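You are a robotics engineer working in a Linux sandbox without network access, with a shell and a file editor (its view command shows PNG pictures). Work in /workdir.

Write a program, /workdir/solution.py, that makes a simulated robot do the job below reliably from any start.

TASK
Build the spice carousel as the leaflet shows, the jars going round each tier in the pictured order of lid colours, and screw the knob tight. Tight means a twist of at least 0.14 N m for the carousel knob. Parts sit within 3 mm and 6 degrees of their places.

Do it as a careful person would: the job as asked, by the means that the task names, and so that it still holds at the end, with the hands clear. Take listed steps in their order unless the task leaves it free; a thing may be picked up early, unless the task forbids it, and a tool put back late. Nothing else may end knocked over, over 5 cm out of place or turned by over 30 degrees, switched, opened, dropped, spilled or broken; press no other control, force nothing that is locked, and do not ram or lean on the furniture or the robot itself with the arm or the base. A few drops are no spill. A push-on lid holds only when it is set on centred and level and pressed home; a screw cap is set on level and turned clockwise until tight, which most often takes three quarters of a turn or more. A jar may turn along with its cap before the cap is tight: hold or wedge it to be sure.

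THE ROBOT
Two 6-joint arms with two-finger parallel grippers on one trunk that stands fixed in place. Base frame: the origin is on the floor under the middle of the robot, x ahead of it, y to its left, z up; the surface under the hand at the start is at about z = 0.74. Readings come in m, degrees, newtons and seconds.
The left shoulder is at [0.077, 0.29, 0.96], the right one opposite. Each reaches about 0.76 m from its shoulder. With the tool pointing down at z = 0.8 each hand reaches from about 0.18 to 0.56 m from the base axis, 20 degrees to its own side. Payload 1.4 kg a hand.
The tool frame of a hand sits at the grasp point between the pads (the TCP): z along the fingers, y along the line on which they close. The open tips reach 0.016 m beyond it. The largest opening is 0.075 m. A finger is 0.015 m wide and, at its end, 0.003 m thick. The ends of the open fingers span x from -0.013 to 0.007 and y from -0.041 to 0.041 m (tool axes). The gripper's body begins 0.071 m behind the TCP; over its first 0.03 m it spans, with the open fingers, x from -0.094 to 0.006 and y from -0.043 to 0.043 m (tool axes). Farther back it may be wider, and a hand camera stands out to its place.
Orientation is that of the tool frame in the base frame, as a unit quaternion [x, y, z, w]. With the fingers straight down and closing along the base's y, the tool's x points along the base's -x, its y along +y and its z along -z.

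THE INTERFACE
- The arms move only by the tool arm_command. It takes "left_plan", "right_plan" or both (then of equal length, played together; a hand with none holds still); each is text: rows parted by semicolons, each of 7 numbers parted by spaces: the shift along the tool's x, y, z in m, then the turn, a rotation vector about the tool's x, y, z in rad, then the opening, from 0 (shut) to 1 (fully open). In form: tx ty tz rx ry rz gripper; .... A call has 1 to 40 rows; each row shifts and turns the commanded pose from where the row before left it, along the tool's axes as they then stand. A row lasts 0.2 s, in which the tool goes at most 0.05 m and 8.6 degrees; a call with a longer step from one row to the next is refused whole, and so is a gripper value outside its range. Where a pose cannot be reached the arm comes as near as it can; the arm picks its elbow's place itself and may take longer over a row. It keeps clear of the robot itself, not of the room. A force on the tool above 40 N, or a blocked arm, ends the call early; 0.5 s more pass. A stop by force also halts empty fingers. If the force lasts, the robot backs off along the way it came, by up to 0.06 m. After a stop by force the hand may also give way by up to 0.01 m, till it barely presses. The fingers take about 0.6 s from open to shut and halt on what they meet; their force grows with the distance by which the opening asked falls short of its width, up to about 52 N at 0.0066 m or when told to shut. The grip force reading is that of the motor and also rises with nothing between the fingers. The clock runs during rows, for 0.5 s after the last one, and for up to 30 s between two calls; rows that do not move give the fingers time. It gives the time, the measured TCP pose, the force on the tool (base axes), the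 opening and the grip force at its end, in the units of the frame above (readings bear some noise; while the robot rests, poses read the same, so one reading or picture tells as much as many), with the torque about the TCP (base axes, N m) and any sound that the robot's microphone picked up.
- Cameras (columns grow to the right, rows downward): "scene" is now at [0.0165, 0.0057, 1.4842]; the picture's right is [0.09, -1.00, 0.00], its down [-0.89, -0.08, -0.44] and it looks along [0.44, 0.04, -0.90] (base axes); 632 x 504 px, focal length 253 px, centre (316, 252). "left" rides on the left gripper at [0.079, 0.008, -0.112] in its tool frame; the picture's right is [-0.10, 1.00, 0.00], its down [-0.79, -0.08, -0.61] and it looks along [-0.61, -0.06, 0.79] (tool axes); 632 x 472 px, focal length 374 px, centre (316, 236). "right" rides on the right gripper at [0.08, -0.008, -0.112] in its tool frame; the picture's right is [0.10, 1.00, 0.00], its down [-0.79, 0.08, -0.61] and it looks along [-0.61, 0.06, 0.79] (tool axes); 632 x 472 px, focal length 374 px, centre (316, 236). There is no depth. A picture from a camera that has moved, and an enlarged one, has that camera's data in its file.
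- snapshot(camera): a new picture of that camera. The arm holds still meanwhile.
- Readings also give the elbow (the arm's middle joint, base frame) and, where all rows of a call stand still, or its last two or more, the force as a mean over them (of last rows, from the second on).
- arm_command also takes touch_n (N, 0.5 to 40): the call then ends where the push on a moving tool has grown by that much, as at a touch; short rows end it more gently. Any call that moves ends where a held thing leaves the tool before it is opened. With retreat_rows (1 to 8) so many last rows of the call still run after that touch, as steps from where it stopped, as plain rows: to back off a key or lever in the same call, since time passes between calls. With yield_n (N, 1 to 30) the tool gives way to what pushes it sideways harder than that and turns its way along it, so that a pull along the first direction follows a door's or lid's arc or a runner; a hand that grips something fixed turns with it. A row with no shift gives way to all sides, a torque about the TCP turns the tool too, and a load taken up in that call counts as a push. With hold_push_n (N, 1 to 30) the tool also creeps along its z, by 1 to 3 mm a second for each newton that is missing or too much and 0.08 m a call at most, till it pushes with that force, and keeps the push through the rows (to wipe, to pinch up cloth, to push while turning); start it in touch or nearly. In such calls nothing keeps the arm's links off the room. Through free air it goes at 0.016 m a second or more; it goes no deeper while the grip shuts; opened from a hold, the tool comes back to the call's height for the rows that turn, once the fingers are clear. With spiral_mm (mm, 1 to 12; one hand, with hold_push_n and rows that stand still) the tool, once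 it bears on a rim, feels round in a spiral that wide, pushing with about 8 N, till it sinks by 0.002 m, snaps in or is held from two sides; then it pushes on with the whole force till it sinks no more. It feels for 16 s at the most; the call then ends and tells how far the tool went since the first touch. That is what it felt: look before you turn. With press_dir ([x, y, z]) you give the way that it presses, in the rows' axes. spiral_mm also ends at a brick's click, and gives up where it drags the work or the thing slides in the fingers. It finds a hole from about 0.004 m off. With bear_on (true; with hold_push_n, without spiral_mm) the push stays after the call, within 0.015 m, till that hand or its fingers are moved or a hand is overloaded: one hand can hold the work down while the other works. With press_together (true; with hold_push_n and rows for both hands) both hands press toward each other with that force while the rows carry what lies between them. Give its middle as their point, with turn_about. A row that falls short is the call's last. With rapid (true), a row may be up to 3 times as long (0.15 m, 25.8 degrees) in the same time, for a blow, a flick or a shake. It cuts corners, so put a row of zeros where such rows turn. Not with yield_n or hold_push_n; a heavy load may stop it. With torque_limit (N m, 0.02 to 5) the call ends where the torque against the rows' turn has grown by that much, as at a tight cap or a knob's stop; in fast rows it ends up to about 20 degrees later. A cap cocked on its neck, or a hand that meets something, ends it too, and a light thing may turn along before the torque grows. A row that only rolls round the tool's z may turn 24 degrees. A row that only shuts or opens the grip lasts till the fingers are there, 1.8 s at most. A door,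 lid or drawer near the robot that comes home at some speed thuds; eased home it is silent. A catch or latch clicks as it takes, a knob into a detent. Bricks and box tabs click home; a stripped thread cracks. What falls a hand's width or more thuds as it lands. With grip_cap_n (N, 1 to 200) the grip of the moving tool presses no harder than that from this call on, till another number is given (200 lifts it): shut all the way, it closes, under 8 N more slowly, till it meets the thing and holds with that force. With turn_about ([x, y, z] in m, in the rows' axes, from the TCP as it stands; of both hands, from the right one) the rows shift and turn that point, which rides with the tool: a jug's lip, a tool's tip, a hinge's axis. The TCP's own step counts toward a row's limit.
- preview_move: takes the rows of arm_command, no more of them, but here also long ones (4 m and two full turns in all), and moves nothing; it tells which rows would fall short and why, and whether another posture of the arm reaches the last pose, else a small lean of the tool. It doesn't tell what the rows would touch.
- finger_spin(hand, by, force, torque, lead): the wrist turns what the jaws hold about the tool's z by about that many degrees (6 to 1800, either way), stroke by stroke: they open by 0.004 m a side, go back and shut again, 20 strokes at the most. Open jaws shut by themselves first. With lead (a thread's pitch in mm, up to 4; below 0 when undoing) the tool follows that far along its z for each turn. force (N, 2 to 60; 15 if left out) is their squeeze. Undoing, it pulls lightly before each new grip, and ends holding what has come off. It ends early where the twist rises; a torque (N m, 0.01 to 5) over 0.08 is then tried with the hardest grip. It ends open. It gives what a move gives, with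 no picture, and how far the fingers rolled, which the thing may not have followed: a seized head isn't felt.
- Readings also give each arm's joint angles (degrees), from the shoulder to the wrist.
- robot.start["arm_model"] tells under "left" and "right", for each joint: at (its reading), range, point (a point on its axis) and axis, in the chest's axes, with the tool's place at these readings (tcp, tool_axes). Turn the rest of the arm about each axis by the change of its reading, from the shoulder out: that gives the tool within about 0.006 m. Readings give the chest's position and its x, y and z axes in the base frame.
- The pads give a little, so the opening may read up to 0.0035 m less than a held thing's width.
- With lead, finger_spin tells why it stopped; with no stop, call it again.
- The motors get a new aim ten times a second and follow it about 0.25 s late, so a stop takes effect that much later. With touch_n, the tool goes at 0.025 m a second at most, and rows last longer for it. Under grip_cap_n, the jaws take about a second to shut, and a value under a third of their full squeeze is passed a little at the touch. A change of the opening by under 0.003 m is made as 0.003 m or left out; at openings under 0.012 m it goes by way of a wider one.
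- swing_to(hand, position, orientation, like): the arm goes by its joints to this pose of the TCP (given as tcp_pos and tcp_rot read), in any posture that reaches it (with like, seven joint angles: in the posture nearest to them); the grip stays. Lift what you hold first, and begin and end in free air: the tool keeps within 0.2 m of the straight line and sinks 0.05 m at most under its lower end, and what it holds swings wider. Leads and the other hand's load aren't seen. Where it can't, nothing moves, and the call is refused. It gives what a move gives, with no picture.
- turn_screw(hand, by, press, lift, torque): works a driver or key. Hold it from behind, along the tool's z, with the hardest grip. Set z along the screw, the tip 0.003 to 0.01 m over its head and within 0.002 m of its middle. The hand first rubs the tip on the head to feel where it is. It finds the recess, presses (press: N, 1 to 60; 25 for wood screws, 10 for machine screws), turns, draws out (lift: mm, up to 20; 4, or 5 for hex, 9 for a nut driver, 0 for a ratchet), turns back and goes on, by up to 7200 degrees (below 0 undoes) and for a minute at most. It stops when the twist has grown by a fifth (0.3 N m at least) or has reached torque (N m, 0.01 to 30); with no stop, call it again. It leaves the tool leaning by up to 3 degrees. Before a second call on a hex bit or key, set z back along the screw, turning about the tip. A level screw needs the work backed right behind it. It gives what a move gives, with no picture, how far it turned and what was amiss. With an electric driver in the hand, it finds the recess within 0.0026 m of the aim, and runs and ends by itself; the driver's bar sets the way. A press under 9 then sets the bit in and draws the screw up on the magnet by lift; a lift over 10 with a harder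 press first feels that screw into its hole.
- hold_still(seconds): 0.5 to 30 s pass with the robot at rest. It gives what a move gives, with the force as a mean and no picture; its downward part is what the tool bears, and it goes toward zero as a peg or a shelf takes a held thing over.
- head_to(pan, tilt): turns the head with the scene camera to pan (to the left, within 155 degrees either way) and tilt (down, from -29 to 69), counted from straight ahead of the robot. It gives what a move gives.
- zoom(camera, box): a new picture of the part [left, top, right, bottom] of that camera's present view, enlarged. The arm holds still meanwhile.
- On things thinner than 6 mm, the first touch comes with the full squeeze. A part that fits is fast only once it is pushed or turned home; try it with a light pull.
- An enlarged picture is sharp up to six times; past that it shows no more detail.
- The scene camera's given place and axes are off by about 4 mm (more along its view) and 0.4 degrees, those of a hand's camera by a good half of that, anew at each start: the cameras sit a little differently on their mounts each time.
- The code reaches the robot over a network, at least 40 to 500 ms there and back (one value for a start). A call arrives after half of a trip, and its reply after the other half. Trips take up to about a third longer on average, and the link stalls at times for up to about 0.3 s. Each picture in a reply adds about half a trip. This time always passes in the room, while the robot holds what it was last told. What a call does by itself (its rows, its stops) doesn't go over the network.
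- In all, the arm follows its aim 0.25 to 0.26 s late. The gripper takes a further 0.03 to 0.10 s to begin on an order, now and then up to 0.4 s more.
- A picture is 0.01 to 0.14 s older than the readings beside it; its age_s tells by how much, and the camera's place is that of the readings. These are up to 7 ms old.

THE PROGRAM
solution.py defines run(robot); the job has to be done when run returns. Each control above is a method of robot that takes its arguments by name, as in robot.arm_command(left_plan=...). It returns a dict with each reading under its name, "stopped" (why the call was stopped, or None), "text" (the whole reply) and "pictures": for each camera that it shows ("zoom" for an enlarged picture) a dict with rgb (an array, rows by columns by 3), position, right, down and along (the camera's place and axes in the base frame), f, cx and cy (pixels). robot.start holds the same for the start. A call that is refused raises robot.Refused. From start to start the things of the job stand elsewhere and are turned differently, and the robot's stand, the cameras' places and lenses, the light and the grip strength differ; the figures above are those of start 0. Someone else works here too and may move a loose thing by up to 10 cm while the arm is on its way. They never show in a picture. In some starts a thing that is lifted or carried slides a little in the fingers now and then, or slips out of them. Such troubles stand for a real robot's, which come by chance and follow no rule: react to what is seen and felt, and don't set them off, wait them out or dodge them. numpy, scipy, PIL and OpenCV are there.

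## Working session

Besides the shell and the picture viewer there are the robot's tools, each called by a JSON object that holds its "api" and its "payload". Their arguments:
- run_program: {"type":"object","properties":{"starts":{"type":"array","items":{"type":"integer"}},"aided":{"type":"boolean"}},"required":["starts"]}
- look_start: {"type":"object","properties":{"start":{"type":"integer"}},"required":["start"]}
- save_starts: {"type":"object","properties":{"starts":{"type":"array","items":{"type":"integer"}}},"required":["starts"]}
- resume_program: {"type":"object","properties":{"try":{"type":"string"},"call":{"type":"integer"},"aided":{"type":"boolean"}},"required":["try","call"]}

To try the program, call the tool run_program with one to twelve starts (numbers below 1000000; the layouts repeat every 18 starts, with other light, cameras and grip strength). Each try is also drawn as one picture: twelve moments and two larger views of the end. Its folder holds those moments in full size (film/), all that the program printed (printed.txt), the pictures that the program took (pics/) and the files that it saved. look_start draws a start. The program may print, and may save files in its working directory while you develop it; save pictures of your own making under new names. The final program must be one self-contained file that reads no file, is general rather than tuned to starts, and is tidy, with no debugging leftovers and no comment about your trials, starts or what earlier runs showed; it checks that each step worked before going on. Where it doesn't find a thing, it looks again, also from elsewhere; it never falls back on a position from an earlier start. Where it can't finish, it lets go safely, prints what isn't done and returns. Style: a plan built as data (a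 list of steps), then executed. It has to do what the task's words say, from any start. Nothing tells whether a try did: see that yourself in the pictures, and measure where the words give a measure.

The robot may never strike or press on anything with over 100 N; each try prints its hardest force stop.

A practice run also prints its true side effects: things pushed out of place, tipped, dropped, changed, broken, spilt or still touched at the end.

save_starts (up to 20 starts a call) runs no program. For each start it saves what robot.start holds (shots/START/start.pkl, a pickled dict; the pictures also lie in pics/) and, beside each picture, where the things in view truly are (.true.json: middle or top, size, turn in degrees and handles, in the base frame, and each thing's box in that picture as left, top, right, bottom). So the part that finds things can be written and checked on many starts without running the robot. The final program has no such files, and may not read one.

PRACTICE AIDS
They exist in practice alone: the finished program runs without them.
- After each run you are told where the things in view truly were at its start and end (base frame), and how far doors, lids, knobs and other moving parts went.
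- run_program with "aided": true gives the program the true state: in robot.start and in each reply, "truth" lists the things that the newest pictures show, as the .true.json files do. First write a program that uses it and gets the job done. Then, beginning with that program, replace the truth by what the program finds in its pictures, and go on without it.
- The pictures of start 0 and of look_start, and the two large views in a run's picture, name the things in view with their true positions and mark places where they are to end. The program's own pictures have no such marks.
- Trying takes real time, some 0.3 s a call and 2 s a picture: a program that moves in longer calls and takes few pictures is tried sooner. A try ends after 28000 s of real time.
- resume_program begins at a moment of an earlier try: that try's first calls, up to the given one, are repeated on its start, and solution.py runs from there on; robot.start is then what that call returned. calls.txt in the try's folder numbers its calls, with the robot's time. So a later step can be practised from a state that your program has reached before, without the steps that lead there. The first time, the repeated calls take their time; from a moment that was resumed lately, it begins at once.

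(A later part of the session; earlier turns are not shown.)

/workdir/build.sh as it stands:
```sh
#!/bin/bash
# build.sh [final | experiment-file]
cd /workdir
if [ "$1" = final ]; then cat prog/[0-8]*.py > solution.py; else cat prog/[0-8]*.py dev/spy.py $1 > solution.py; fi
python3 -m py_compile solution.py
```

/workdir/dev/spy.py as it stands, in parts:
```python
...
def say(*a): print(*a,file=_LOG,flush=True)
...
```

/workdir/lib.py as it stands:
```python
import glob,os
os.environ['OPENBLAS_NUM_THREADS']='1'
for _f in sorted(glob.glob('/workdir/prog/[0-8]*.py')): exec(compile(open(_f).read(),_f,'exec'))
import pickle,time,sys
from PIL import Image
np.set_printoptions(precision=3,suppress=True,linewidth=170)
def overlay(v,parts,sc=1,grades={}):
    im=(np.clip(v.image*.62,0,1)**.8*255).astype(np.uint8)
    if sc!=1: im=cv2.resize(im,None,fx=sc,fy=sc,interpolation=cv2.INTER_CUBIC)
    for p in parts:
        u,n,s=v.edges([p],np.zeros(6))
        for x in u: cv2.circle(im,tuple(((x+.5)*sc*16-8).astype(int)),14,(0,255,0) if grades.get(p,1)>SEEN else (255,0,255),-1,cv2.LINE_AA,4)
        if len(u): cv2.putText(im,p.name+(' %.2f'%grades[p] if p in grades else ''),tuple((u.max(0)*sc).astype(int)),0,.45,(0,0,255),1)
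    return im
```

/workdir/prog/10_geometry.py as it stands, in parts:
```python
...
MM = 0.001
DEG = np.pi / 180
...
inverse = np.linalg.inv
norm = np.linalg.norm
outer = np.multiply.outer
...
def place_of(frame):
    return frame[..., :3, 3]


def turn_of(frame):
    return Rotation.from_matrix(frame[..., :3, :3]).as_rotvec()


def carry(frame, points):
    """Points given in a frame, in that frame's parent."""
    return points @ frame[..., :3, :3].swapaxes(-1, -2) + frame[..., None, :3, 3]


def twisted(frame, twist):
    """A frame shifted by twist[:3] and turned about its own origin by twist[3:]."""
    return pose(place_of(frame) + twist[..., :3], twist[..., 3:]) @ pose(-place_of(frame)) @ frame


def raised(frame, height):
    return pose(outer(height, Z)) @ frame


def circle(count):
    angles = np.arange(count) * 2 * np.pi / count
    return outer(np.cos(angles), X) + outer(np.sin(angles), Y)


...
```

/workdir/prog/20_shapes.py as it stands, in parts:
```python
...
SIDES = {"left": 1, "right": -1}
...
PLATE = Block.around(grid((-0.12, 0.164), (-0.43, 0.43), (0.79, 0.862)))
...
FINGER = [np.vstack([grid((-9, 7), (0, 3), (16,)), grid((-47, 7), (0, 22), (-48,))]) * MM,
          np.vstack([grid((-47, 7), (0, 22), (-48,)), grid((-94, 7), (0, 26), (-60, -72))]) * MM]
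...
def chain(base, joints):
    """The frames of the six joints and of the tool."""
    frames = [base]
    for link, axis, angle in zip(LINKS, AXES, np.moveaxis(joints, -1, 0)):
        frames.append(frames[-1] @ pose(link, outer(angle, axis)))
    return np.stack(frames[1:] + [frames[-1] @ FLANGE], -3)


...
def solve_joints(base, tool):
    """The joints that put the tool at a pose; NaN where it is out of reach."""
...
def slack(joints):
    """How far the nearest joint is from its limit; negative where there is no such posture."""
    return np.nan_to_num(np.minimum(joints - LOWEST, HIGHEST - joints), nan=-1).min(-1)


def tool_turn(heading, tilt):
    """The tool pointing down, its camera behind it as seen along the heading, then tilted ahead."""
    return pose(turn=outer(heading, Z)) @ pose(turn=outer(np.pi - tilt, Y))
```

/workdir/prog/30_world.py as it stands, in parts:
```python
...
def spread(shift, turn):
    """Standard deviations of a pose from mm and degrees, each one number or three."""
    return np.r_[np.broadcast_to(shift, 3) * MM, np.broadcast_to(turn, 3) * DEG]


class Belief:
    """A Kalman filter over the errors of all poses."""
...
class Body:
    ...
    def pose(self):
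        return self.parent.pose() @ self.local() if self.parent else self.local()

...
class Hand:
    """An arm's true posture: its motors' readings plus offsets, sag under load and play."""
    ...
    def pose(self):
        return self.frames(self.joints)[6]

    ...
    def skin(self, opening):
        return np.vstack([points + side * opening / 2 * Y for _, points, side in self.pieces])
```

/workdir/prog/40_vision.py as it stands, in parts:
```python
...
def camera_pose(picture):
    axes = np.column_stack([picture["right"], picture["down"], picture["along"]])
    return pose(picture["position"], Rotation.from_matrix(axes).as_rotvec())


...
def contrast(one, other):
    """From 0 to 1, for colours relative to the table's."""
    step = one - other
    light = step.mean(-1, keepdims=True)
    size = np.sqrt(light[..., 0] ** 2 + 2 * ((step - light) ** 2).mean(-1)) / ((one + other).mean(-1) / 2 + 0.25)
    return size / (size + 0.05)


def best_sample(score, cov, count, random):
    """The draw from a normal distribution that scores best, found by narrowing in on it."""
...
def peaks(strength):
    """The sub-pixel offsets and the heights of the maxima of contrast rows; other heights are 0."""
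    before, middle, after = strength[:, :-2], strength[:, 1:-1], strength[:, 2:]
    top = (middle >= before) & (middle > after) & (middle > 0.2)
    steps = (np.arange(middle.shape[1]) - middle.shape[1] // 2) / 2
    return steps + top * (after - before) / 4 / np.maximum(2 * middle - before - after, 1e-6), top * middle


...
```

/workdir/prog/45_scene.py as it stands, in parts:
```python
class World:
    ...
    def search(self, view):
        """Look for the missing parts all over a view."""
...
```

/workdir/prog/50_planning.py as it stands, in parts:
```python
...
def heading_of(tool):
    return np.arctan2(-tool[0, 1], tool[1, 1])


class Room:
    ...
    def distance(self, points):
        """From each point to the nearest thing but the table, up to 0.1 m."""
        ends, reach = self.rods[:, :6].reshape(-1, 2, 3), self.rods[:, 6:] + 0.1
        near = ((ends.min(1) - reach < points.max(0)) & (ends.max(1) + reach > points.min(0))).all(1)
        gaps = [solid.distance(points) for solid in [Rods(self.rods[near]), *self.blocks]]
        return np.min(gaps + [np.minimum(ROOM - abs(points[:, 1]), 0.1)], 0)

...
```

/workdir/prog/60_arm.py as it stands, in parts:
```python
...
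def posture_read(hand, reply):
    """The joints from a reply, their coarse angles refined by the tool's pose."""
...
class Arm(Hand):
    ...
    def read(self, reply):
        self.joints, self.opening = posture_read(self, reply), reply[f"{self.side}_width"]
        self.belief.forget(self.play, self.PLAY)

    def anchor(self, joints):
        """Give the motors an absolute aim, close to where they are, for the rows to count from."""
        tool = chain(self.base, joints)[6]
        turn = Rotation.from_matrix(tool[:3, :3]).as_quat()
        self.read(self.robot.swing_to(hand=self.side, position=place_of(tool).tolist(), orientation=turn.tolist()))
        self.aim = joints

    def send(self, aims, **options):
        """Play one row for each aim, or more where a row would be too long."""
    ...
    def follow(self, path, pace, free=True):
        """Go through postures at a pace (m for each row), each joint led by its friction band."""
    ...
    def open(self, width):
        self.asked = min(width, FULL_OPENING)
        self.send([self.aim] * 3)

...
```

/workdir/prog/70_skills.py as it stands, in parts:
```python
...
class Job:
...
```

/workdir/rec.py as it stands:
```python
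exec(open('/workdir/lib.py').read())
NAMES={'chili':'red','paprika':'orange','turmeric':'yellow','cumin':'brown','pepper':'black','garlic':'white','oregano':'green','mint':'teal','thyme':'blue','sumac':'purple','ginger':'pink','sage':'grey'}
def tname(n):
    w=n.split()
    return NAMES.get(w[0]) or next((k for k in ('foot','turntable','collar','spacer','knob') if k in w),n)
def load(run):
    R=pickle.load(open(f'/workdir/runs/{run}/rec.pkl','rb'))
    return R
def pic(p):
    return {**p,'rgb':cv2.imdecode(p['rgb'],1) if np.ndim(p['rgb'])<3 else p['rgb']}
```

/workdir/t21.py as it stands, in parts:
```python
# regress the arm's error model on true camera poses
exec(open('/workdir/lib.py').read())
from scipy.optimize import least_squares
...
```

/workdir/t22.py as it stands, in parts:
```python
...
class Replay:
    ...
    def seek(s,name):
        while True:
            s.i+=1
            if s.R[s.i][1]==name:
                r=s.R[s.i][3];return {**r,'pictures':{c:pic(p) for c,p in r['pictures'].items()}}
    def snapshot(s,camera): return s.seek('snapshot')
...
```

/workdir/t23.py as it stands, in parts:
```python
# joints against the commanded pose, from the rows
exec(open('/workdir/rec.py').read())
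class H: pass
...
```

```bash
cd /workdir; cat > dev/x3.py <<'EOF'
def experiment(robot):
    job = Job(robot); w=job.world; rnd=np.random.default_rng(1); out=[]
    for arm in job.arms:
        arm.follow(np.array([arm.joints, np.r_[arm.joints[0], arm.parked[1:]], arm.parked]), 0.03)
        arm.anchor(arm.parked)
    arm=job.arms[0]
    T0=pose((.33,.2,.98))@tool_turn(0,10*DEG);q=solve_joints(arm.base,T0)
    arm.follow(np.array([arm.joints,q]),.03);arm.anchor(q)
    n=0
    while n<160:
        T=pose((rnd.uniform(.17,.2),rnd.uniform(-.05,.5),rnd.uniform(.755,.80)))@tool_turn(rnd.uniform(-170,170)*DEG,rnd.uniform(-25,40)*DEG)
        sk=arm.skin(.055);way=np.array([1,0,0.]) if n%2 else np.array([0,0,1.])
        if not n%2: T[0,3]+=rnd.uniform(0,.05)
        Ts=pose(outer(np.arange(0.2,-0.03,-.002),way))@T
        d=np.array([PLATE.distance(carry(t,sk)).min() for t in Ts])
        i=np.argmax(d<.03)
        if d.min()>-.004 or i==0: continue
        Ts=Ts[i:i+28];
        if len(Ts)<20 or slack(solve_joints(arm.base,Ts)).min()<3*DEG: continue
        up=raised(Ts[0],.1);qa=solve_joints(arm.base,up)
        if slack(qa)<3*DEG: continue
        lead=chain(arm.base,np.linspace(q,qa,8))[:,6]
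        Ts=np.vstack([lead,Ts]);st=inverse(Ts[:-1])@Ts[1:];st=np.c_[place_of(st),turn_of(st)]
        r=robot.preview_move(left_plan=';'.join(' '.join('%.6f'%x for x in (*s,.055/.075)) for s in st))
        out.append((Ts[1:],r['text']));n+=1
        if n<4: say(r)
    pickle.dump(out,open('keep.pkl','wb'))
    # settle statistics with a fresh anchor
    for i in range(10):
        T=pose((rnd.uniform(.3,.55),rnd.uniform(0,.3),rnd.uniform(.95,1.0)))@tool_turn(rnd.uniform(-40,0)*DEG,rnd.uniform(15,30)*DEG);q=solve_joints(arm.base,T)
        if slack(q)<4*DEG: continue
        arm.follow(np.array([arm.joints,q]),.03);arm.band=arm.BAND.copy();arm.anchor(q);say('anchored',(arm.joints-q)/DEG)
        for rows,hi,lo in ((16,1.55,.7),(32,1.5,.5),(32,1.3,.7),(24,1.4,.4)):
            arm.follow(np.array([arm.joints,q+rnd.normal(0,1,6)*DEG]),.03,free=False);arm.anchor(q)
            shake=np.linspace(hi,lo,rows)*np.resize([1,1,-1,-1],rows)
            arm.send([*(q+outer(shake,arm.SHAKE*arm.band)),q],rapid=True);say('STAT',rows,hi,lo,*((arm.joints-q)/DEG).round(2))
EOF
./build.sh dev/x3.py
```

```text
(no output)
```

{"api": "run_program", "payload": {"starts": [0], "aided": true}}

```text
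start 0: the program ran to its end; ended at 425 s after 306 calls; force stops 0; side effects: none; picture: runs/014_start0/film.png
truly, at the start (base frame, m): carousel foot middle [0.38, -0.02, 0.834], turned -90.0 degrees; jar turntable middle [0.374, 0.418, 0.76], turned 56.0 degrees; brass collar middle [0.242, 0.02, 0.746], turned 66.0 degrees; jar turntable middle [0.371, -0.383, 0.76], turned -89.0 degrees; brass collar middle [0.329, -0.216, 0.746], turned -115.0 degrees; spacer tube middle [0.307, -0.131, 0.765], turned 77.0 degrees; chili jar middle [0.462, 0.107, 0.774], turned -83.0 degrees; paprika jar middle [0.402, -0.195, 0.774], turned -13.0 degrees; turmeric jar middle [0.203, 0.199, 0.774], turned -167.0 degrees; cumin jar middle [0.252, -0.238, 0.774], turned 90.0 degrees; pepper jar middle [0.549, -0.243, 0.774], turned 37.0 degrees; garlic jar middle [0.387, 0.234, 0.774], turned -83.0 degrees; oregano jar middle [0.5, -0.166, 0.774], turned 14.0 degrees; mint jar middle [0.528, 0.042, 0.774], turned -103.0 degrees; thyme jar middle [0.542, -0.022, 0.774], turned -164.0 degrees; sumac jar middle [0.308, 0.185, 0.774], turned 95.0 degrees
truly, at the end (base frame, m): carousel foot middle [0.38, -0.02, 0.834], turned -90.0 degrees; jar turntable middle [0.374, 0.418, 0.76], turned 56.0 degrees; brass collar middle [0.242, 0.02, 0.746], turned 66.0 degrees; jar turntable middle [0.371, -0.383, 0.76], turned -89.0 degrees; brass collar middle [0.329, -0.216, 0.746], turned -115.0 degrees; spacer tube middle [0.307, -0.131, 0.765], turned 77.0 degrees; chili jar middle [0.462, 0.107, 0.774], turned -83.0 degrees; paprika jar middle [0.402, -0.195, 0.774], turned -13.0 degrees; turmeric jar middle [0.203, 0.199, 0.774], turned -167.0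 degrees; cumin jar middle [0.252, -0.238, 0.774], turned 90.0 degrees; pepper jar middle [0.549, -0.243, 0.774], turned 37.0 degrees; garlic jar middle [0.387, 0.234, 0.774], turned -83.0 degrees; oregano jar middle [0.5, -0.166, 0.774], turned 14.0 degrees; mint jar middle [0.528, 0.042, 0.774], turned -103.0 degrees; thyme jar middle [0.542, -0.022, 0.774], turned -164.0 degrees; sumac jar middle [0.308, 0.185, 0.774], turned 95.0 degrees
calls 306 t 425.4 cpu 7
```

```bash
cd /workdir; grep -E "^\{" runs/014_start0/dev.txt | cut -c1-900 | head -2; grep anchored runs/014_start0/dev.txt; python3 - <<'EOF'
exec(open('/workdir/lib.py').read())
import re
S=np.array([[float(x) for x in l.split()[1:]] for l in open('runs/014_start0/dev.txt') if l.startswith('STAT')])
for k in range(4): print(S[k,:3],S[k::4,3:].mean(0),S[k::4,3:].std(0))
O=pickle.load(open('runs/014_start0/keep.pkl','rb'))
from collections import Counter
print(Counter(re.sub(r'[-\d.]+','N',t)[:200] for _,t in O).most_common(6))
EOF
```

```text
{'stopped': None, 'text': 'every row is in reach', 'every row is in reach': '', 'truth': [{'name': 'carousel foot', 'centre': [0.38, -0.02, 0.834], 'size': [0.152, 0.152, 0.187], 'yaw': -90.0, 'tilt': 0, 'foot_top_z': [0.74, 0.927]}, {'name': 'jar turntable', 'centre': [0.374, 0.418, 0.76], 'size': [0.17, 0.17, 0.04], 'yaw': 56.0, 'tilt': 0, 'foot_top_z': [0.74, 0.78]}, {'name': 'brass collar', 'centre': [0.242, 0.02, 0.746], 'size': [0.028, 0.027, 0.012], 'yaw': 66.0, 'tilt': 0, 'foot_top_z': [0.74, 0.752]}, {'name': 'jar turntable', 'centre': [0.371, -0.383, 0.76], 'size': [0.17, 0.17, 0.04], 'yaw': -89.0, 'tilt': 0, 'foot_top_z': [0.74, 0.78]}, {'name': 'brass collar', 'centre': [0.329, -0.216, 0.746], 'size': [0.028, 0.027, 0.012], 'yaw': -115.0, 'tilt': 0, 'foot_top_z':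 [0.74, 0.752]}, {'name': 'spacer tube', 'centre': [0.307, -0.131, 0.765], 'size': [0.024, 0.023, 0.05], 'yaw': 77.
{'stopped': None, 'text': "left hand would fall short: row 21, 22, 23, 24, 25, 26, 27, 28, 29, 30, 31, 32, 33, 34, 35 (row 21: the arm would meet the robot's body; short by 0.005 m and 0.0 degrees; no clear posture reaches the last pose from here)", 'left hand would fall short': "row 21, 22, 23, 24, 25, 26, 27, 28, 29, 30, 31, 32, 33, 34, 35 (row 21: the arm would meet the robot's body; short by 0.005 m and 0.0 degrees; no clear posture reaches the last pose from here)", 'truth': [{'name': 'carousel foot', 'centre': [0.38, -0.02, 0.834], 'size': [0.152, 0.152, 0.187], 'yaw': -90.0, 'tilt': 0, 'foot_top_z': [0.74, 0.927]}, {'name': 'jar turntable', 'centre': [0.374, 0.418, 0.76], 'size': [0.17, 0.17, 0.04], 'yaw': 56.0, 'tilt': 0, 'foot_top_z': [0.74, 0.78]}, {'name': 'brass collar', 'centre': [0.242, 0.02, 0.746], 'size': [0.028, 0.027, 0.012], 'yaw': 66.0, 'tilt': 0, 'foot_top_z': [0.74
anchored [ 0.15  0.03  0.1   0.3  -0.02  0.17]
anchored [ 0.15  0.1   0.1   0.14 -0.21 -0.29]
anchored [ 0.05  0.69 -0.36  0.64 -0.05  0.13]
anchored [-0.13 -0.22  0.12 -0.25  0.21 -0.15]
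anchored [ 0.09 -0.58  0.52 -0.25 -0.    0.06]
anchored [-0.19 -0.01 -0.09  0.43  0.13  0.32]
anchored [ 0.1   0.16 -0.33  0.63  0.06 -0.18]
anchored [0.09 0.08 0.31 0.19 0.04 0.29]
anchored [-0.03  0.05  0.22 -0.29 -0.18 -0.19]
anchored [ 0.16 -0.34  0.48 -0.38  0.02  0.18]
[16.    1.55  0.7 ] [-0.007  0.156  0.193  0.123 -0.048  0.039] [0.1   0.129 0.109 0.163 0.052 0.067]
[32.   1.5  0.5] [ 0.001  0.194  0.188  0.086 -0.061 -0.01 ] [0.061 0.183 0.117 0.104 0.038 0.063]
[32.   1.3  0.7] [-0.004  0.264  0.224 -0.015 -0.049  0.023] [0.073 0.157 0.1   0.17  0.069 0.078]
[24.   1.4  0.4] [ 0.002  0.296  0.133  0.098 -0.013 -0.018] [0.083 0.322 0.137 0.27  0.069 0.055]
[('every row is in reach', 43), ("left hand would fall short: row N, N, N, N, N, N, N, N (row N: the arm would meet the robot's body; short by N m and N degrees; no clear posture reaches the last pose from here; it does with the tool ", 12), ("left hand would fall short: row N, N, N, N, N, N, N, N, N (row N: the arm would meet the robot's body; short by N m and N degrees; no clear posture reaches the last pose from here; it does with the to", 11), ("left hand would fall short: row N, N, N, N, N, N, N, N, N, N, N, N, N, N, N, N, N, N, N, N, N, N, N, N, N, N, N, N (row N: the arm would meet the robot's body; short by N m and N degrees; no clear pos", 11), ("left hand would fall short: row N, N, N, N, N, N, N, N, N, N, N, N, N, N, N, N (row N: the arm would meet the robot's body; short by N m and N degrees; no clear posture reaches the last pose from here", 9), ("left hand would fall short: row N, N, N, N, N, N, N, N, N, N (row N: the arm would meet the robot's body; short by N m and N degrees; no clear posture reaches the last pose from here; it does with the", 6)]
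```

```bash
cd /workdir; cat > t24.py <<'EOF'
exec(open('/workdir/lib.py').read())
import re
O=pickle.load(open('runs/014_start0/keep.pkl','rb'))
h=Hand(Belief(),'left');base=h.base
def gaps(T,P=PLATE):
    return np.array([P.distance(carry(T,pts+s*.055/2*Y)).min() for _,pts,s in h.pieces])
names=['tip','tip','fing','fing','palm','motor','cam','stalk']
rows=[]
for Ts,t in O:
    m=re.search(r'\(row (\d+): ([^;]*); short by ([\d.]+) m and ([\d.]+)',t)
    way='x' if abs(Ts[-1][0,3]-Ts[-2][0,3])>1e-4 else 'z'
    if not m: T=Ts[-1];tag='free'
    else:
        i=int(m[1])-1
        if i<8: continue
        T=Ts[i]@pose();T[:3,3]-=(place_of(Ts[-1])-place_of(Ts[-2]))/.002*float(m[3]);tag='stop %s/%s'%(m[3],m[4])
    g=gaps(T);j=g.argmin();sk=carry(T,h.pieces[j][1]+h.pieces[j][2]*.055/2*Y);c=sk[PLATE.distance(sk).argmin()]
    rows.append((names[j],tag[:4],way,g[j]/MM,tag,c,heading_of(T)/DEG,np.arcsin(-T[2,0])/DEG,(inverse(T)@np.r_[c,1])[:3]/MM))
for r in sorted(rows,key=lambda r:r[:4]): print('%-5s %s %s %5.1f %s at %s head %4.0f tilt %3.0f tool %s'%(r[:8]+(r[8].round(),)))
EOF
python3 t24.py
```

```text
cam   free x   3.7 free at [0.158 0.392 0.866] head  -40 tilt   8 tool [ 100.   21. -108.]
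cam   free x   8.4 free at [0.14  0.173 0.87 ] head   52 tilt  15 tool [ 100.   21. -108.]
cam   free x   9.0 free at [0.143 0.384 0.871] head   -5 tilt   6 tool [ 100.   21. -108.]
cam   free x   9.5 free at [0.17  0.406 0.872] head   -4 tilt  -0 tool [  70.   21. -108.]
cam   free x  10.3 free at [0.167 0.208 0.872] head   19 tilt  -5 tool [  70.   21. -108.]
cam   free x  12.5 free at [0.162 0.068 0.875] head   35 tilt -10 tool [  70.   21. -108.]
cam   free x  15.4 free at [0.165 0.199 0.877] head   27 tilt  -1 tool [  70.   21. -108.]
cam   free x  18.0 free at [0.174 0.149 0.88 ] head  -13 tilt  -2 tool [  70.   21. -108.]
cam   free x  20.9 free at [0.173 0.419 0.883] head   -8 tilt  -9 tool [  70.   21. -108.]
cam   free z  -8.1 free at [0.101 0.108 0.854] head   37 tilt  35 tool [ 100.   21. -108.]
cam   free z  -7.8 free at [0.077 0.078 0.854] head   26 tilt  38 tool [ 100.   21. -108.]
cam   free z  -7.4 free at [0.07  0.128 0.855] head    7 tilt  35 tool [ 100.   21. -108.]
cam   stop x  -8.7 stop 0.004/0.0 at [0.155 0.097 0.807] head  -59 tilt  36 tool [ 100.   -6. -135.]
cam   stop x  -8.4 stop 0.003/0.0 at [ 0.156 -0.032  0.846] head    9 tilt  35 tool [ 100.   21. -135.]
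cam   stop x  -8.0 stop 0.005/0.0 at [0.156 0.253 0.843] head  -45 tilt  31 tool [ 100.   -6. -135.]
cam   stop x  -7.2 stop 0.004/0.0 at [0.157 0.231 0.839] head  -47 tilt  32 tool [ 100.   -6. -135.]
cam   stop x  -6.8 stop 0.005/0.0 at [0.157 0.26  0.814] head   30 tilt  36 tool [ 100.   21. -135.]
cam   stop x  -6.7 stop 0.005/0.0 at [0.157 0.081 0.82 ] head  -23 tilt  37 tool [ 100.   -6. -135.]
cam   stop x  -5.6 stop 0.003/0.0 at [0.158 0.255 0.847] head   19 tilt  25 tool [ 100.   21. -135.]
cam   stop x  -5.5 stop 0.004/0.0 at [0.159 0.42  0.854] head   13 tilt  30 tool [ 100.   21. -135.]
cam   stop x  -5.5 stop 0.004/0.0 at [0.159 0.259 0.844] head   29 tilt  30 tool [ 100.   21. -135.]
cam   stop x  -5.4 stop 0.004/0.0 at [0.156 0.16  0.857] head  -38 tilt  26 tool [ 100.   -6. -135.]
cam   stop x  -5.4 stop 0.005/0.0 at [0.159 0.295 0.816] head  -10 tilt  36 tool [ 100.   -6. -135.]
cam   stop x  -5.3 stop 0.004/0.0 at [0.159 0.34  0.84 ] head    4 tilt  25 tool [ 100.   21. -135.]
cam   stop x  -5.2 stop 0.004/0.0 at [ 0.159 -0.061  0.841] head   36 tilt  32 tool [ 100.   21. -135.]
cam   stop x  -5.0 stop 0.004/0.0 at [0.159 0.091 0.844] head  -13 tilt  27 tool [ 100.   -6. -135.]
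cam   stop x  -4.8 stop 0.004/0.0 at [0.159 0.424 0.829] head  -13 tilt  30 tool [ 100.   -6. -135.]
cam   stop x  -4.8 stop 0.005/0.0 at [0.159 0.02  0.852] head   64 tilt  14 tool [ 100.   21. -108.]
cam   stop x  -4.1 stop 0.003/0.0 at [0.16  0.309 0.82 ] head   56 tilt  35 tool [ 100.   21. -135.]
cam   stop x  -4.0 stop 0.004/0.0 at [0.16  0.163 0.836] head   60 tilt  26 tool [ 100.   21. -135.]
cam   stop x  -3.7 stop 0.005/0.0 at [0.16  0.216 0.827] head   59 tilt  36 tool [ 100.   21. -135.]
cam   stop x  -0.8 stop 0.004/0.0 at [0.163 0.425 0.856] head   -9 tilt  13 tool [ 100.   -6. -127.]
cam   stop x  -0.8 stop 0.004/0.0 at [ 0.163 -0.045  0.86 ] head    8 tilt  13 tool [ 100.   13. -127.]
cam   stop x  -0.1 stop 0.004/0.0 at [ 0.162 -0.044  0.862] head   22 tilt  23 tool [ 100.   13. -127.]
cam   stop x   0.3 stop 0.003/0.0 at [0.164 0.276 0.858] head   -5 tilt  10 tool [ 100.   -6. -120.]
cam   stop x   0.7 stop 0.005/0.0 at [ 0.165 -0.027  0.857] head  -10 tilt  28 tool [ 100.   -6. -120.]
cam   stop x   3.5 stop 0.003/0.0 at [0.157 0.279 0.866] head  -58 tilt  14 tool [ 100.   -6. -108.]
cam   stop z  -6.5 stop 0.004/0.0 at [0.1   0.424 0.854] head   26 tilt  39 tool [ 100.   -6. -108.]
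cam   stop z  -5.6 stop 0.004/0.0 at [0.106 0.407 0.856] head   23 tilt  34 tool [ 100.   -6. -108.]
cam   stop z  -4.1 stop 0.004/0.0 at [0.105 0.426 0.856] head   23 tilt  10 tool [ 100.   -6. -108.]
cam   stop z  -3.8 stop 0.003/0.0 at [0.116 0.118 0.858] head  -27 tilt  29 tool [ 100.   21. -108.]
cam   stop z  -1.6 stop 0.004/0.0 at [0.131 0.389 0.86 ] head   66 tilt   9 tool [ 100.   21. -108.]
cam   stop z  -1.2 stop 0.003/0.0 at [0.131 0.382 0.861] head  -12 tilt   5 tool [ 100.   21. -108.]
cam   stop z  -1.0 stop 0.004/0.0 at [0.142 0.374 0.861] head   -6 tilt  -2 tool [  70.   21. -108.]
cam   stop z  -0.9 stop 0.003/0.0 at [0.118 0.025 0.861] head   12 tilt   3 tool [ 100.   21. -108.]
cam   stop z  -0.8 stop 0.004/0.0 at [0.162 0.08  0.861] head   -9 tilt  -3 tool [  70.   -6. -108.]
cam   stop z  -0.5 stop 0.004/0.0 at [0.15  0.144 0.862] head   -5 tilt  -1 tool [  70.   21. -108.]
fing  free x   3.3 free at [ 0.167 -0.071  0.863] head  -48 tilt   5 tool [  7. -54. -72.]
fing  free z  18.4 free at [0.176 0.448 0.88 ] head   50 tilt   9 tool [  7.  49. -58.]
fing  free z  24.1 free at [0.188 0.088 0.874] head   43 tilt  -5 tool [  7.  53. -60.]
fing  free z  25.5 free at [0.19  0.348 0.848] head   33 tilt  -1 tool [  7.  53. -60.]
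fing  stop x   0.1 stop 0.004/0.0 at [0.164 0.424 0.854] head  -23 tilt  25 tool [  7. -53. -72.]
fing  stop x   3.0 stop 0.004/0.0 at [0.167 0.    0.864] head -152 tilt  13 tool [-94. -53. -60.]
fing  stop x   3.6 stop 0.004/0.0 at [0.168 0.18  0.842] head -146 tilt -15 tool [-94. -53. -72.]
fing  stop x   3.8 stop 0.005/0.0 at [0.168 0.146 0.848] head  -24 tilt  -7 tool [  7. -54. -60.]
fing  stop x   3.9 stop 0.003/0.0 at [0.168 0.377 0.793] head  103 tilt -23 tool [-94.  54. -72.]
fing  stop x   4.5 stop 0.004/0.0 at [ 0.169 -0.003  0.857] head -155 tilt  31 tool [-94. -54. -60.]
fing  stop x   4.7 stop 0.005/0.0 at [ 0.169 -0.013  0.857] head   48 tilt   7 tool [  7.  54. -60.]
fing  stop x   5.4 stop 0.003/0.0 at [0.169 0.32  0.854] head   59 tilt  13 tool [  7.  53. -72.]
fing  stop x   5.5 stop 0.004/0.0 at [ 0.169 -0.013  0.851] head -133 tilt  10 tool [-94. -54. -60.]
fing  stop x   5.5 stop 0.004/0.0 at [0.17  0.027 0.856] head   40 tilt -12 tool [  7.  54. -60.]
fing  stop x   6.6 stop 0.003/0.0 at [ 0.171 -0.047  0.864] head  -58 tilt   9 tool [  7. -54. -72.]
fing  stop x   6.7 stop 0.003/0.0 at [0.171 0.216 0.815] head -123 tilt -11 tool [-94. -54. -72.]
fing  stop x   6.8 stop 0.004/0.0 at [0.171 0.114 0.868] head -112 tilt  15 tool [-68. -51. -53.]
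fing  stop x   6.8 stop 0.003/0.0 at [0.171 0.29  0.832] head   55 tilt -21 tool [  7.  53. -60.]
fing  stop x   7.0 stop 0.005/0.0 at [0.171 0.289 0.833] head   54 tilt -10 tool [  7.  54. -60.]
fing  stop x   7.0 stop 0.004/0.0 at [ 0.171 -0.126  0.831] head -114 tilt -15 tool [-94. -53. -72.]
fing  stop x   7.4 stop 0.003/0.0 at [0.171 0.227 0.837] head -104 tilt  -1 tool [-94. -53. -72.]
fing  stop x   7.4 stop 0.004/0.0 at [0.171 0.1   0.845] head  -69 tilt  16 tool [  7. -54. -72.]
fing  stop x   7.5 stop 0.004/0.0 at [0.172 0.239 0.864] head -105 tilt  29 tool [-60. -51. -51.]
fing  stop x   7.6 stop 0.005/0.0 at [0.172 0.098 0.825] head -119 tilt -22 tool [-94. -54. -72.]
fing  stop x   7.6 stop 0.005/0.0 at [0.172 0.283 0.839] head   77 tilt  18 tool [  7.  54. -72.]
fing  stop x   7.6 stop 0.004/0.0 at [0.172 0.436 0.863] head  136 tilt   7 tool [-50.  54. -60.]
fing  stop x   7.8 stop 0.005/0.0 at [0.172 0.437 0.852] head  -42 tilt  32 tool [-24. -53. -60.]
fing  stop x   7.8 stop 0.005/0.0 at [0.172 0.099 0.818] head -108 tilt  -6 tool [-94. -54. -72.]
fing  stop x   8.0 stop 0.005/0.0 at [0.172 0.006 0.843] head -112 tilt  -3 tool [-94. -53. -72.]
fing  stop x   8.1 stop 0.004/0.0 at [0.172 0.436 0.866] head  104 tilt  16 tool [-54.  54. -72.]
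fing  stop x   8.2 stop 0.004/0.0 at [0.172 0.32  0.802] head   97 tilt -21 tool [-94.  53. -72.]
fing  stop x   8.3 stop 0.004/0.0 at [0.172 0.121 0.839] head  -83 tilt  32 tool [  7. -54. -72.]
fing  stop x   8.6 stop 0.005/0.0 at [0.173 0.301 0.845] head   64 tilt -25 tool [  7.  54. -60.]
fing  stop x   8.9 stop 0.005/0.0 at [0.173 0.252 0.821] head  -80 tilt  32 tool [  7. -53. -72.]
fing  stop x   9.0 stop 0.004/0.0 at [0.173 0.002 0.866] head -152 tilt  29 tool [-60. -51. -51.]
fing  stop x   9.0 stop 0.004/0.0 at [0.173 0.216 0.829] head  -97 tilt -18 tool [-94. -53. -72.]
fing  stop x   9.0 stop 0.004/0.0 at [ 0.173 -0.116  0.801] head  -98 tilt -16 tool [-94. -54. -72.]
fing  stop x   9.1 stop 0.003/0.0 at [ 0.173 -0.008  0.842] head  -81 tilt  -8 tool [  7. -54. -60.]
fing  stop x   9.1 stop 0.003/0.0 at [0.173 0.145 0.842] head  -85 tilt -18 tool [  7. -54. -60.]
fing  stop x   9.2 stop 0.004/0.0 at [0.173 0.151 0.864] head  -88 tilt  11 tool [  7. -54. -72.]
fing  stop x   9.3 stop 0.004/0.0 at [ 0.173 -0.11   0.82 ] head  -98 tilt -16 tool [-94. -53. -72.]
fing  stop x   9.3 stop 0.004/0.0 at [0.17  0.439 0.855] head  -48 tilt  -2 tool [  3. -54. -60.]
fing  stop x   9.5 stop 0.004/0.0 at [0.173 0.002 0.871] head  -91 tilt  30 tool [-94. -53. -60.]
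fing  stop x   9.6 stop 0.004/0.0 at [ 0.174 -0.027  0.85 ] head  -88 tilt  -3 tool [  7. -54. -60.]
fing  stop z   7.7 stop 0.005/0.0 at [0.166 0.007 0.87 ] head -150 tilt   8 tool [-68. -51. -53.]
fing  stop z   7.8 stop 0.004/0.0 at [0.171 0.429 0.87 ] head  161 tilt  -8 tool [-56.  45. -50.]
palm  stop x  -2.1 stop 0.003/0.0 at [0.161 0.417 0.86 ] head   16 tilt   4 tool [  7.   6. -63.]
palm  stop x   1.7 stop 0.005/0.0 at [0.166 0.034 0.825] head -146 tilt -20 tool [ -94.  -43. -101.]
tip   free z   1.8 free at [0.166 0.032 0.864] head -154 tilt -10 tool [-27. -32. -14.]
tip   free z   3.8 free at [0.168 0.393 0.863] head  156 tilt -12 tool [-32.  42. -22.]
tip   free z   4.7 free at [0.167 0.435 0.866] head  105 tilt  -3 tool [-18.  39. -14.]
tip   free z   5.3 free at [0.169 0.082 0.865] head -168 tilt  -8 tool [-32. -42. -22.]
tip   free z   6.4 free at [0.17  0.112 0.865] head   33 tilt  12 tool [  7.  32. -14.]
tip   free z   7.5 free at [0.171 0.221 0.869] head -111 tilt   7 tool [-18. -39. -14.]
tip   free z   7.8 free at [0.172 0.2   0.868] head  -55 tilt  35 tool [  7. -42. -22.]
tip   free z   8.1 free at [0.172 0.399 0.87 ] head  102 tilt  17 tool [-11.  39. -14.]
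tip   free z   8.2 free at [0.17  0.218 0.87 ] head -151 tilt   0 tool [-42. -41. -39.]
tip   free z   8.7 free at [0.173 0.042 0.87 ] head  -49 tilt  18 tool [  7. -49. -48.]
tip   free z   9.0 free at [0.173 0.112 0.87 ] head  -61 tilt  20 tool [ -4. -39. -14.]
tip   free z   9.6 free at [0.174 0.376 0.869] head   76 tilt  27 tool [ -4.  39. -14.]
tip   free z  10.0 free at [0.174 0.149 0.867] head -101 tilt  -2 tool [-18. -39. -14.]
tip   free z  11.1 free at [0.171 0.075 0.873] head  -96 tilt  -4 tool [-32. -42. -22.]
tip   free z  11.1 free at [0.175 0.104 0.869] head   57 tilt   5 tool [ -4.  39. -14.]
tip   free z  11.2 free at [0.175 0.008 0.873] head -150 tilt   8 tool [-42. -41. -39.]
tip   free z  11.7 free at [0.174 0.254 0.874] head   42 tilt  13 tool [  7.  42. -22.]
tip   free z  12.0 free at [0.169 0.241 0.874] head  -69 tilt  20 tool [  7. -42. -22.]
tip   free z  12.1 free at [0.176 0.333 0.872] head -108 tilt -10 tool [-29. -46. -35.]
tip   free z  12.5 free at [0.176 0.353 0.874] head   46 tilt  13 tool [  7.  42. -22.]
tip   free z  12.5 free at [0.177 0.032 0.874] head  -20 tilt  21 tool [  7. -42. -22.]
tip   free z  13.0 free at [0.177 0.028 0.867] head   14 tilt  25 tool [  7.  42. -27.]
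tip   free z  13.4 free at [0.177 0.386 0.868] head  110 tilt  -5 tool [-34.  42. -27.]
tip   free z  14.0 free at [0.178 0.36  0.876] head  -25 tilt   1 tool [  7. -42. -22.]
tip   free z  16.8 free at [0.177 0.008 0.879] head   25 tilt  14 tool [  7.  49. -48.]
tip   free z  18.6 free at [0.181 0.178 0.881] head -113 tilt  37 tool [-32. -42. -22.]
tip   free z  21.4 free at [0.185 0.331 0.875] head  -18 tilt  -1 tool [  7. -42. -22.]
tip   stop x   1.1 stop 0.003/0.0 at [0.165 0.134 0.796] head   11 tilt -15 tool [  7.  42. -22.]
tip   stop x   1.5 stop 0.004/0.0 at [0.165 0.211 0.79 ] head  -23 tilt -25 tool [  7. -33.   7.]
tip   stop x   2.0 stop 0.004/0.0 at [0.162 0.432 0.79 ] head    4 tilt -16 tool [  7. -42. -27.]
tip   stop z  -1.9 stop 0.003/0.0 at [0.156 0.25  0.86 ] head  -70 tilt   6 tool [  7. -27.  16.]
tip   stop z  -1.6 stop 0.005/0.0 at [0.162 0.377 0.86 ] head   91 tilt   9 tool [ 7. 31. 16.]
tip   stop z  -1.2 stop 0.003/0.0 at [0.162 0.164 0.861] head   62 tilt  -6 tool [ 4. 27. 16.]
tip   stop z  -0.5 stop 0.004/0.0 at [0.163 0.213 0.859] head  -73 tilt  24 tool [  7. -30.  16.]
tip   stop z   1.2 stop 0.005/0.0 at [0.165 0.171 0.86 ] head -122 tilt  -6 tool [ -9. -30.  16.]
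tip   stop z   1.3 stop 0.004/0.0 at [0.165 0.42  0.859] head  163 tilt  -5 tool [-17.  33.   3.]
tip   stop z   1.4 stop 0.004/0.0 at [ 0.165 -0.052  0.86 ] head  -18 tilt  29 tool [  7. -33.   7.]
tip   stop z   2.5 stop 0.003/0.0 at [0.167 0.298 0.858] head  -28 tilt  21 tool [  7. -33.   3.]
tip   stop z   2.7 stop 0.004/0.0 at [0.164 0.12  0.865] head -154 tilt -14 tool [-24. -32. -10.]
tip   stop z   2.8 stop 0.005/0.0 at [0.167 0.181 0.86 ] head -141 tilt   5 tool [-17. -33.   3.]
tip   stop z   4.0 stop 0.004/0.0 at [0.168 0.289 0.862] head   41 tilt  24 tool [ 7. 32. -5.]
tip   stop z   4.1 stop 0.005/0.0 at [0.168 0.113 0.866] head  -62 tilt  23 tool [  7. -33.   7.]
tip   stop z   4.2 stop 0.004/0.0 at [0.168 0.421 0.863] head  123 tilt   3 tool [-17.  33.   3.]
tip   stop z   4.3 stop 0.003/0.0 at [0.168 0.181 0.866] head -117 tilt   8 tool [-17. -33.   3.]
tip   stop z   5.2 stop 0.004/0.0 at [0.165 0.233 0.867] head  -43 tilt   5 tool [  7. -28.  16.]
tip   stop z   5.6 stop 0.005/0.0 at [0.169 0.385 0.868] head  160 tilt -25 tool [-17.  33.   3.]
tip   stop z   5.7 stop 0.004/0.0 at [0.17  0.426 0.863] head   71 tilt  30 tool [ 7. 32. -5.]
tip   stop z   6.0 stop 0.004/0.0 at [0.167 0.311 0.868] head   54 tilt   9 tool [ 7. 33.  7.]
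tip   stop z   6.0 stop 0.004/0.0 at [0.17  0.211 0.864] head   46 tilt   8 tool [ 7. 32. -5.]
tip   stop z   6.2 stop 0.004/0.0 at [0.17  0.156 0.866] head  -65 tilt  -2 tool [  7. -33.   7.]
tip   stop z   7.2 stop 0.004/0.0 at [ 0.169 -0.001  0.869] head -144 tilt -19 tool [-39. -41. -35.]
tip   stop z   7.5 stop 0.004/0.0 at [0.171 0.371 0.861] head   74 tilt   2 tool [ 7. 33.  7.]
tip   stop z   9.7 stop 0.004/0.0 at [0.171 0.079 0.872] head -137 tilt   8 tool [-47. -49. -48.]
```

```bash
cd /workdir; cat > t25.py <<'EOF'
exec(open('/workdir/rec.py').read())
R=load('013_start7');st=R[0][3];h=Hand(Belief(),'left');h.joints=posture_read(h,st)
M=inverse(chain(h.base,h.joints)[6])@camera_pose(st['pictures']['left']);print(M)
M=twisted(M,spread((1.1,-1.2,-1.4),(0,.16,0)))
ims=[]
for n in (24,):
    p=pic(R[n][3]['pictures']['left']);im=cv2.resize((255*(p['rgb']/255.)**.6).astype(np.uint8),None,fx=3,fy=3,interpolation=cv2.INTER_CUBIC)
    for s in(1,-1):
      for c in FINGER[0]:
        x=carry(inverse(M),(c*(1,s,1)+s*.0375*Y)[None])[0];u=(np.array([p['cx'],p['cy']])+p['f']*x[:2]/x[2])*3
        cv2.circle(im,tuple(u.astype(int)),3,(255,0,0),-1);cv2.putText(im,str((c/MM).astype(int)),tuple(u.astype(int)),0,.45,(255,0,0),1)
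    ims.append(im[450:,150:1800])
Image.fromarray(np.vstack(ims)).save('/tmp/m.jpg')
EOF
python3 t25.py
```

```text
[[-0.095 -0.788 -0.609  0.079]
 [ 0.995 -0.076 -0.058  0.008]
 [-0.001 -0.612  0.791 -0.113]
 [ 0.     0.     0.     1.   ]]
```

View /tmp/m.jpg

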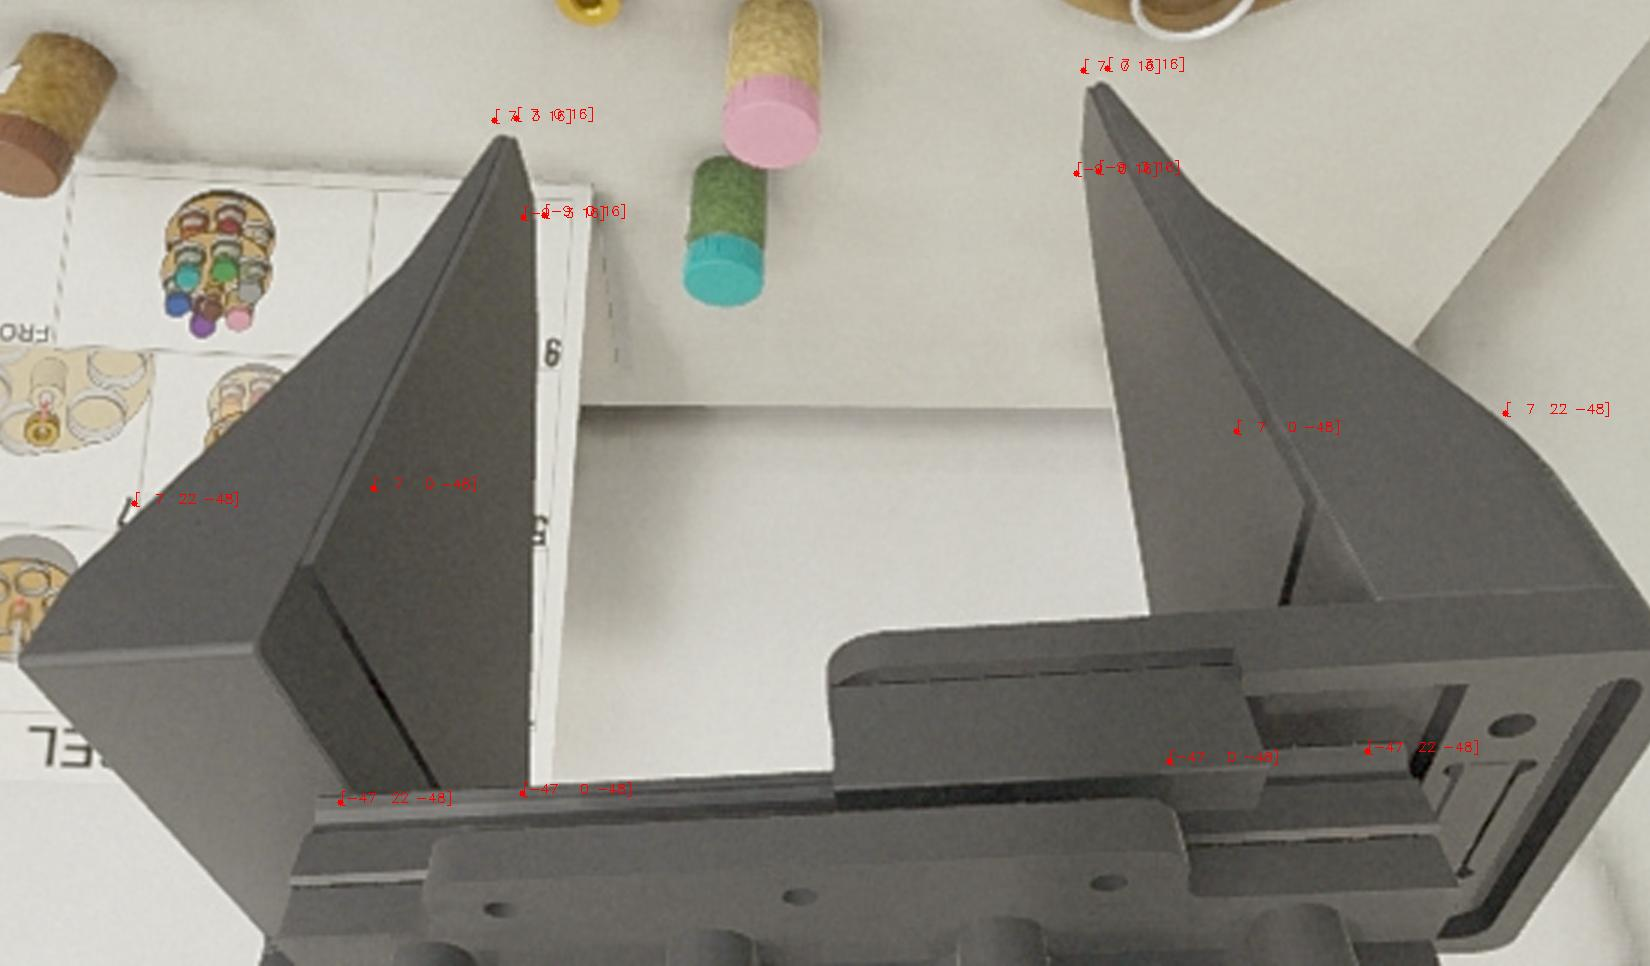

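```bash
cd /workdir; cat > t26.py <<'EOF'
# finger silhouettes over all saved starts
exec(open('/workdir/rec.py').read())
from scipy.optimize import least_squares
D=[]
for k in sorted(map(int,os.listdir('shots'))):
    st=pickle.load(open(f'shots/{k}/start.pkl','rb'))
    for side in SIDES:
        h=Hand(Belief(),side);h.joints=posture_read(h,st);p=st['pictures'][side]
        im=cv2.GaussianBlur(p['rgb'].astype(np.float32),(0,0),.7);im/=np.percentile(im.reshape(-1,3),80,axis=0)
        D.append(dict(k=k,side=side,M=inverse(chain(h.base,h.joints)[6])@camera_pose(p),im=im,f=p['f'],c=np.array([p['cx'],p['cy']])-.5,w=st[side+'_width']))
for side in SIDES:
    Ms=np.array([d['M'] for d in D if d['side']==side]);print(side,place_of(Ms).mean(0)/MM,place_of(Ms).std(0)/MM,turn_of(Ms).mean(0)/DEG,turn_of(Ms).std(0)/DEG)
    for d in D:
        if d['side']==side: d['M']=pose(place_of(Ms).mean(0),turn_of(Ms).mean(0))
L0=np.array([[(6,3,12),(6,7,-8)],[(6,9,-14),(6,21,-44)],[(-11,0,12),(-40,0,-36)],[(3,0,15.5),(-7,0,15.5)]],float)*MM
FREE=[(0,0,1),(0,1,1),(1,0,1),(1,1,1),(2,0,0),(2,1,0),(3,0,2),(3,1,2),(2,0,1),(2,1,1)]
CNT=[10,14,18,5]
def lines(x):
    L=L0.copy()
    for v,i in zip(x,FREE): L[i]+=v*MM
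    return L
def proj(d,L,tw):
    P=np.vstack([np.linspace(*l,c) for l,c in zip(L,CNT)]);Tn=np.vstack([np.tile(l[1]-l[0],(c,1)) for l,c in zip(L,CNT)])
    P=np.vstack([(P+d['w']/2*Y)*(1,s,1) for s in(1,-1)]);Tn=np.vstack([Tn*(1,s,1) for s in (1,-1)])
    I=inverse(twisted(d['M'],tw));f=lambda P:(lambda x:d['c']+d['f']*x[...,:2]/x[...,2:])(carry(I,P))
    u=f(P);n=(f(P+.01*Tn)-u)[...,::-1]*(1,-1);return u,n/norm(n,axis=-1,keepdims=True)
def strength(d,u,n,reach):
    st=np.arange(-2*reach-2,2*reach+3)/2;line=(u[:,None]+st[:,None]*n[:,None]).astype(np.float32)
    c=cv2.remap(d['im'],line,None,cv2.INTER_LINEAR);return contrast(c[:,4:],c[:,:-4])
rnd=np.random.default_rng(0);x=np.zeros(len(FREE));SD=spread(2.3,.25)
for d in D:
    u,n=proj(d,lines(x),np.zeros(6));S=cv2.GaussianBlur(strength(d,u,n,30),(0,1),2)
    sc=lambda tw:S[np.arange(len(u)),np.rint(2*(((proj(d,lines(x),tw)[0]-u)*n).sum(-1)+30)).astype(int).clip(0,120)].mean(1)
    d['tw']=best_sample(sc,np.diag(SD**2),600,rnd)
for it,reach in enumerate((5,4,3,2)):
    for d in D:
        u,n=proj(d,lines(x),d['tw']);o,hh=peaks(strength(d,u,n,reach));j=hh.argmax(1);d['u']=u+n*o[np.arange(len(u)),j][:,None];d['n']=n;d['h']=(hh.max(1)>.6)*1.
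    def res(v):
        L=lines(v[:len(x)]);T=v[len(x):].reshape(-1,6)
        return np.concatenate([v[:len(x)]/3,v[len(x):]]+[((proj(d,L,t*SD)[0]-d['u'])*d['n']).sum(1)*d['h']/1.0 for d,t in zip(D,T)])
    from scipy.sparse import lil_matrix
    N=2*sum(CNT);m=len(x)+6*len(D);J=lil_matrix((m+N*len(D),m));J.setdiag(1);J[m:,:len(x)]=1
    for i in range(len(D)): J[m+i*N:m+i*N+N,len(x)+6*i:len(x)+6*i+6]=1
    s=least_squares(res,np.r_[x,np.concatenate([d['tw']/SD for d in D])],jac_sparsity=J,loss='soft_l1',max_nfev=25);x=s.x[:len(x)]
    for d,t in zip(D,s.x[len(x):].reshape(-1,6)): d['tw']=t*SD
    r=s.fun[m:].reshape(len(D),-1);print(it,np.sqrt((r**2).mean()),np.median(abs(r[r!=0])),x)
print((lines(x)/MM).round(1).tolist());T=np.array([d['tw'] for d in D])/spread(1,1);print(T.mean(0),T.std(0))
print(np.median(r,0).round(1))
for d,t,rr in zip(D,T,r):
    if d['k'] in(0,7) or rr.std()>.6: print(d['k'],d['side'],t,rr.std(),d['h'].mean())
EOF
python3 t26.py
```

```text
left [  79.237    8.001 -112.636] [0.674 0.662 0.169] [-28.422 -31.366  91.778] [0.077 0.057 0.052]
right [  79.561   -7.528 -112.261] [0.503 0.546 0.133] [-30.567 -27.723  81.115] [0.066 0.058 0.056]
0 0.560417081809984 0.1661495616704194 [-0.48  -0.965 -1.633 -1.039  1.74  -8.492 -0.804 -1.925 -0.132  1.633]
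1 0.5068002477021539 0.17046492788919926 [-0.33  -0.796 -1.505 -0.922  1.764 -9.268 -0.972 -1.885 -0.036  1.784]
2 0.3738632731158303 0.16694037719811908 [-0.388 -0.859 -1.592 -1.003  1.856 -9.108 -0.789 -1.978 -0.071  1.741]
3 0.31891384787330873 0.16467106191344189 [-0.411 -0.881 -1.62  -1.042  1.946 -8.977 -0.847 -1.978 -0.088  1.707]
[[[6.0, 2.6, 12.0], [6.0, 6.1, -8.0]], [[6.0, 7.4, -14.0], [6.0, 20.0, -44.0]], [[-9.1, -0.1, 12.0], [-49.0, 1.7, -36.0]], [[3.0, 0.0, 14.7], [-7.0, 0.0, 13.5]]]
[-0.97  -0.25   0.139 -0.022 -0.026 -0.003] [2.071 1.301 2.684 0.096 0.153 0.079]
[ 0.1  0.   0.   0.  -0.  -0.   0.  -0.  -0.  -0.  -0.1  0.   0.   0.   0.1  0.   0.   0.  -0.   0.   0.  -0.  -0.   0.  -0.9 -0.5 -0.2  0.1  0.5  0.4  0.4  0.3  0.3
  0.2  0.1  0.1 -0.  -0.1 -0.1 -0.2  0.   0.  -0.2  0.   0.1  0.3 -0.4 -0.1 -0.1 -0.1 -0.1 -0.1 -0.1 -0.1 -0.1 -0.1 -0.   0.  -0.1 -0.  -0.1 -0.  -0.  -0.  -0.1 -0.
 -0.  -0.  -0.   0.  -0.   0.8  0.5  0.2 -0.1 -0.4 -0.3 -0.3 -0.3 -0.2 -0.1 -0.   0.1  0.1  0.1  0.3  0.2  0.   0.   0.2  0.  -0.1 -0.2  0.4]
0 left [ 0.083  1.43   1.91  -0.103 -0.034 -0.045] 0.3119160534762298 0.9468085106382979
0 right [-3.596 -0.09  -1.045 -0.172 -0.35   0.126] 0.32199562008807303 0.9680851063829787
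7 left [-0.181 -0.592 -0.915 -0.068  0.164  0.063] 0.27376094989475785 0.9787234042553191
7 right [-4.08  -1.923  1.921 -0.027  0.263 -0.003] 0.27762756380625964 0.9787234042553191
```

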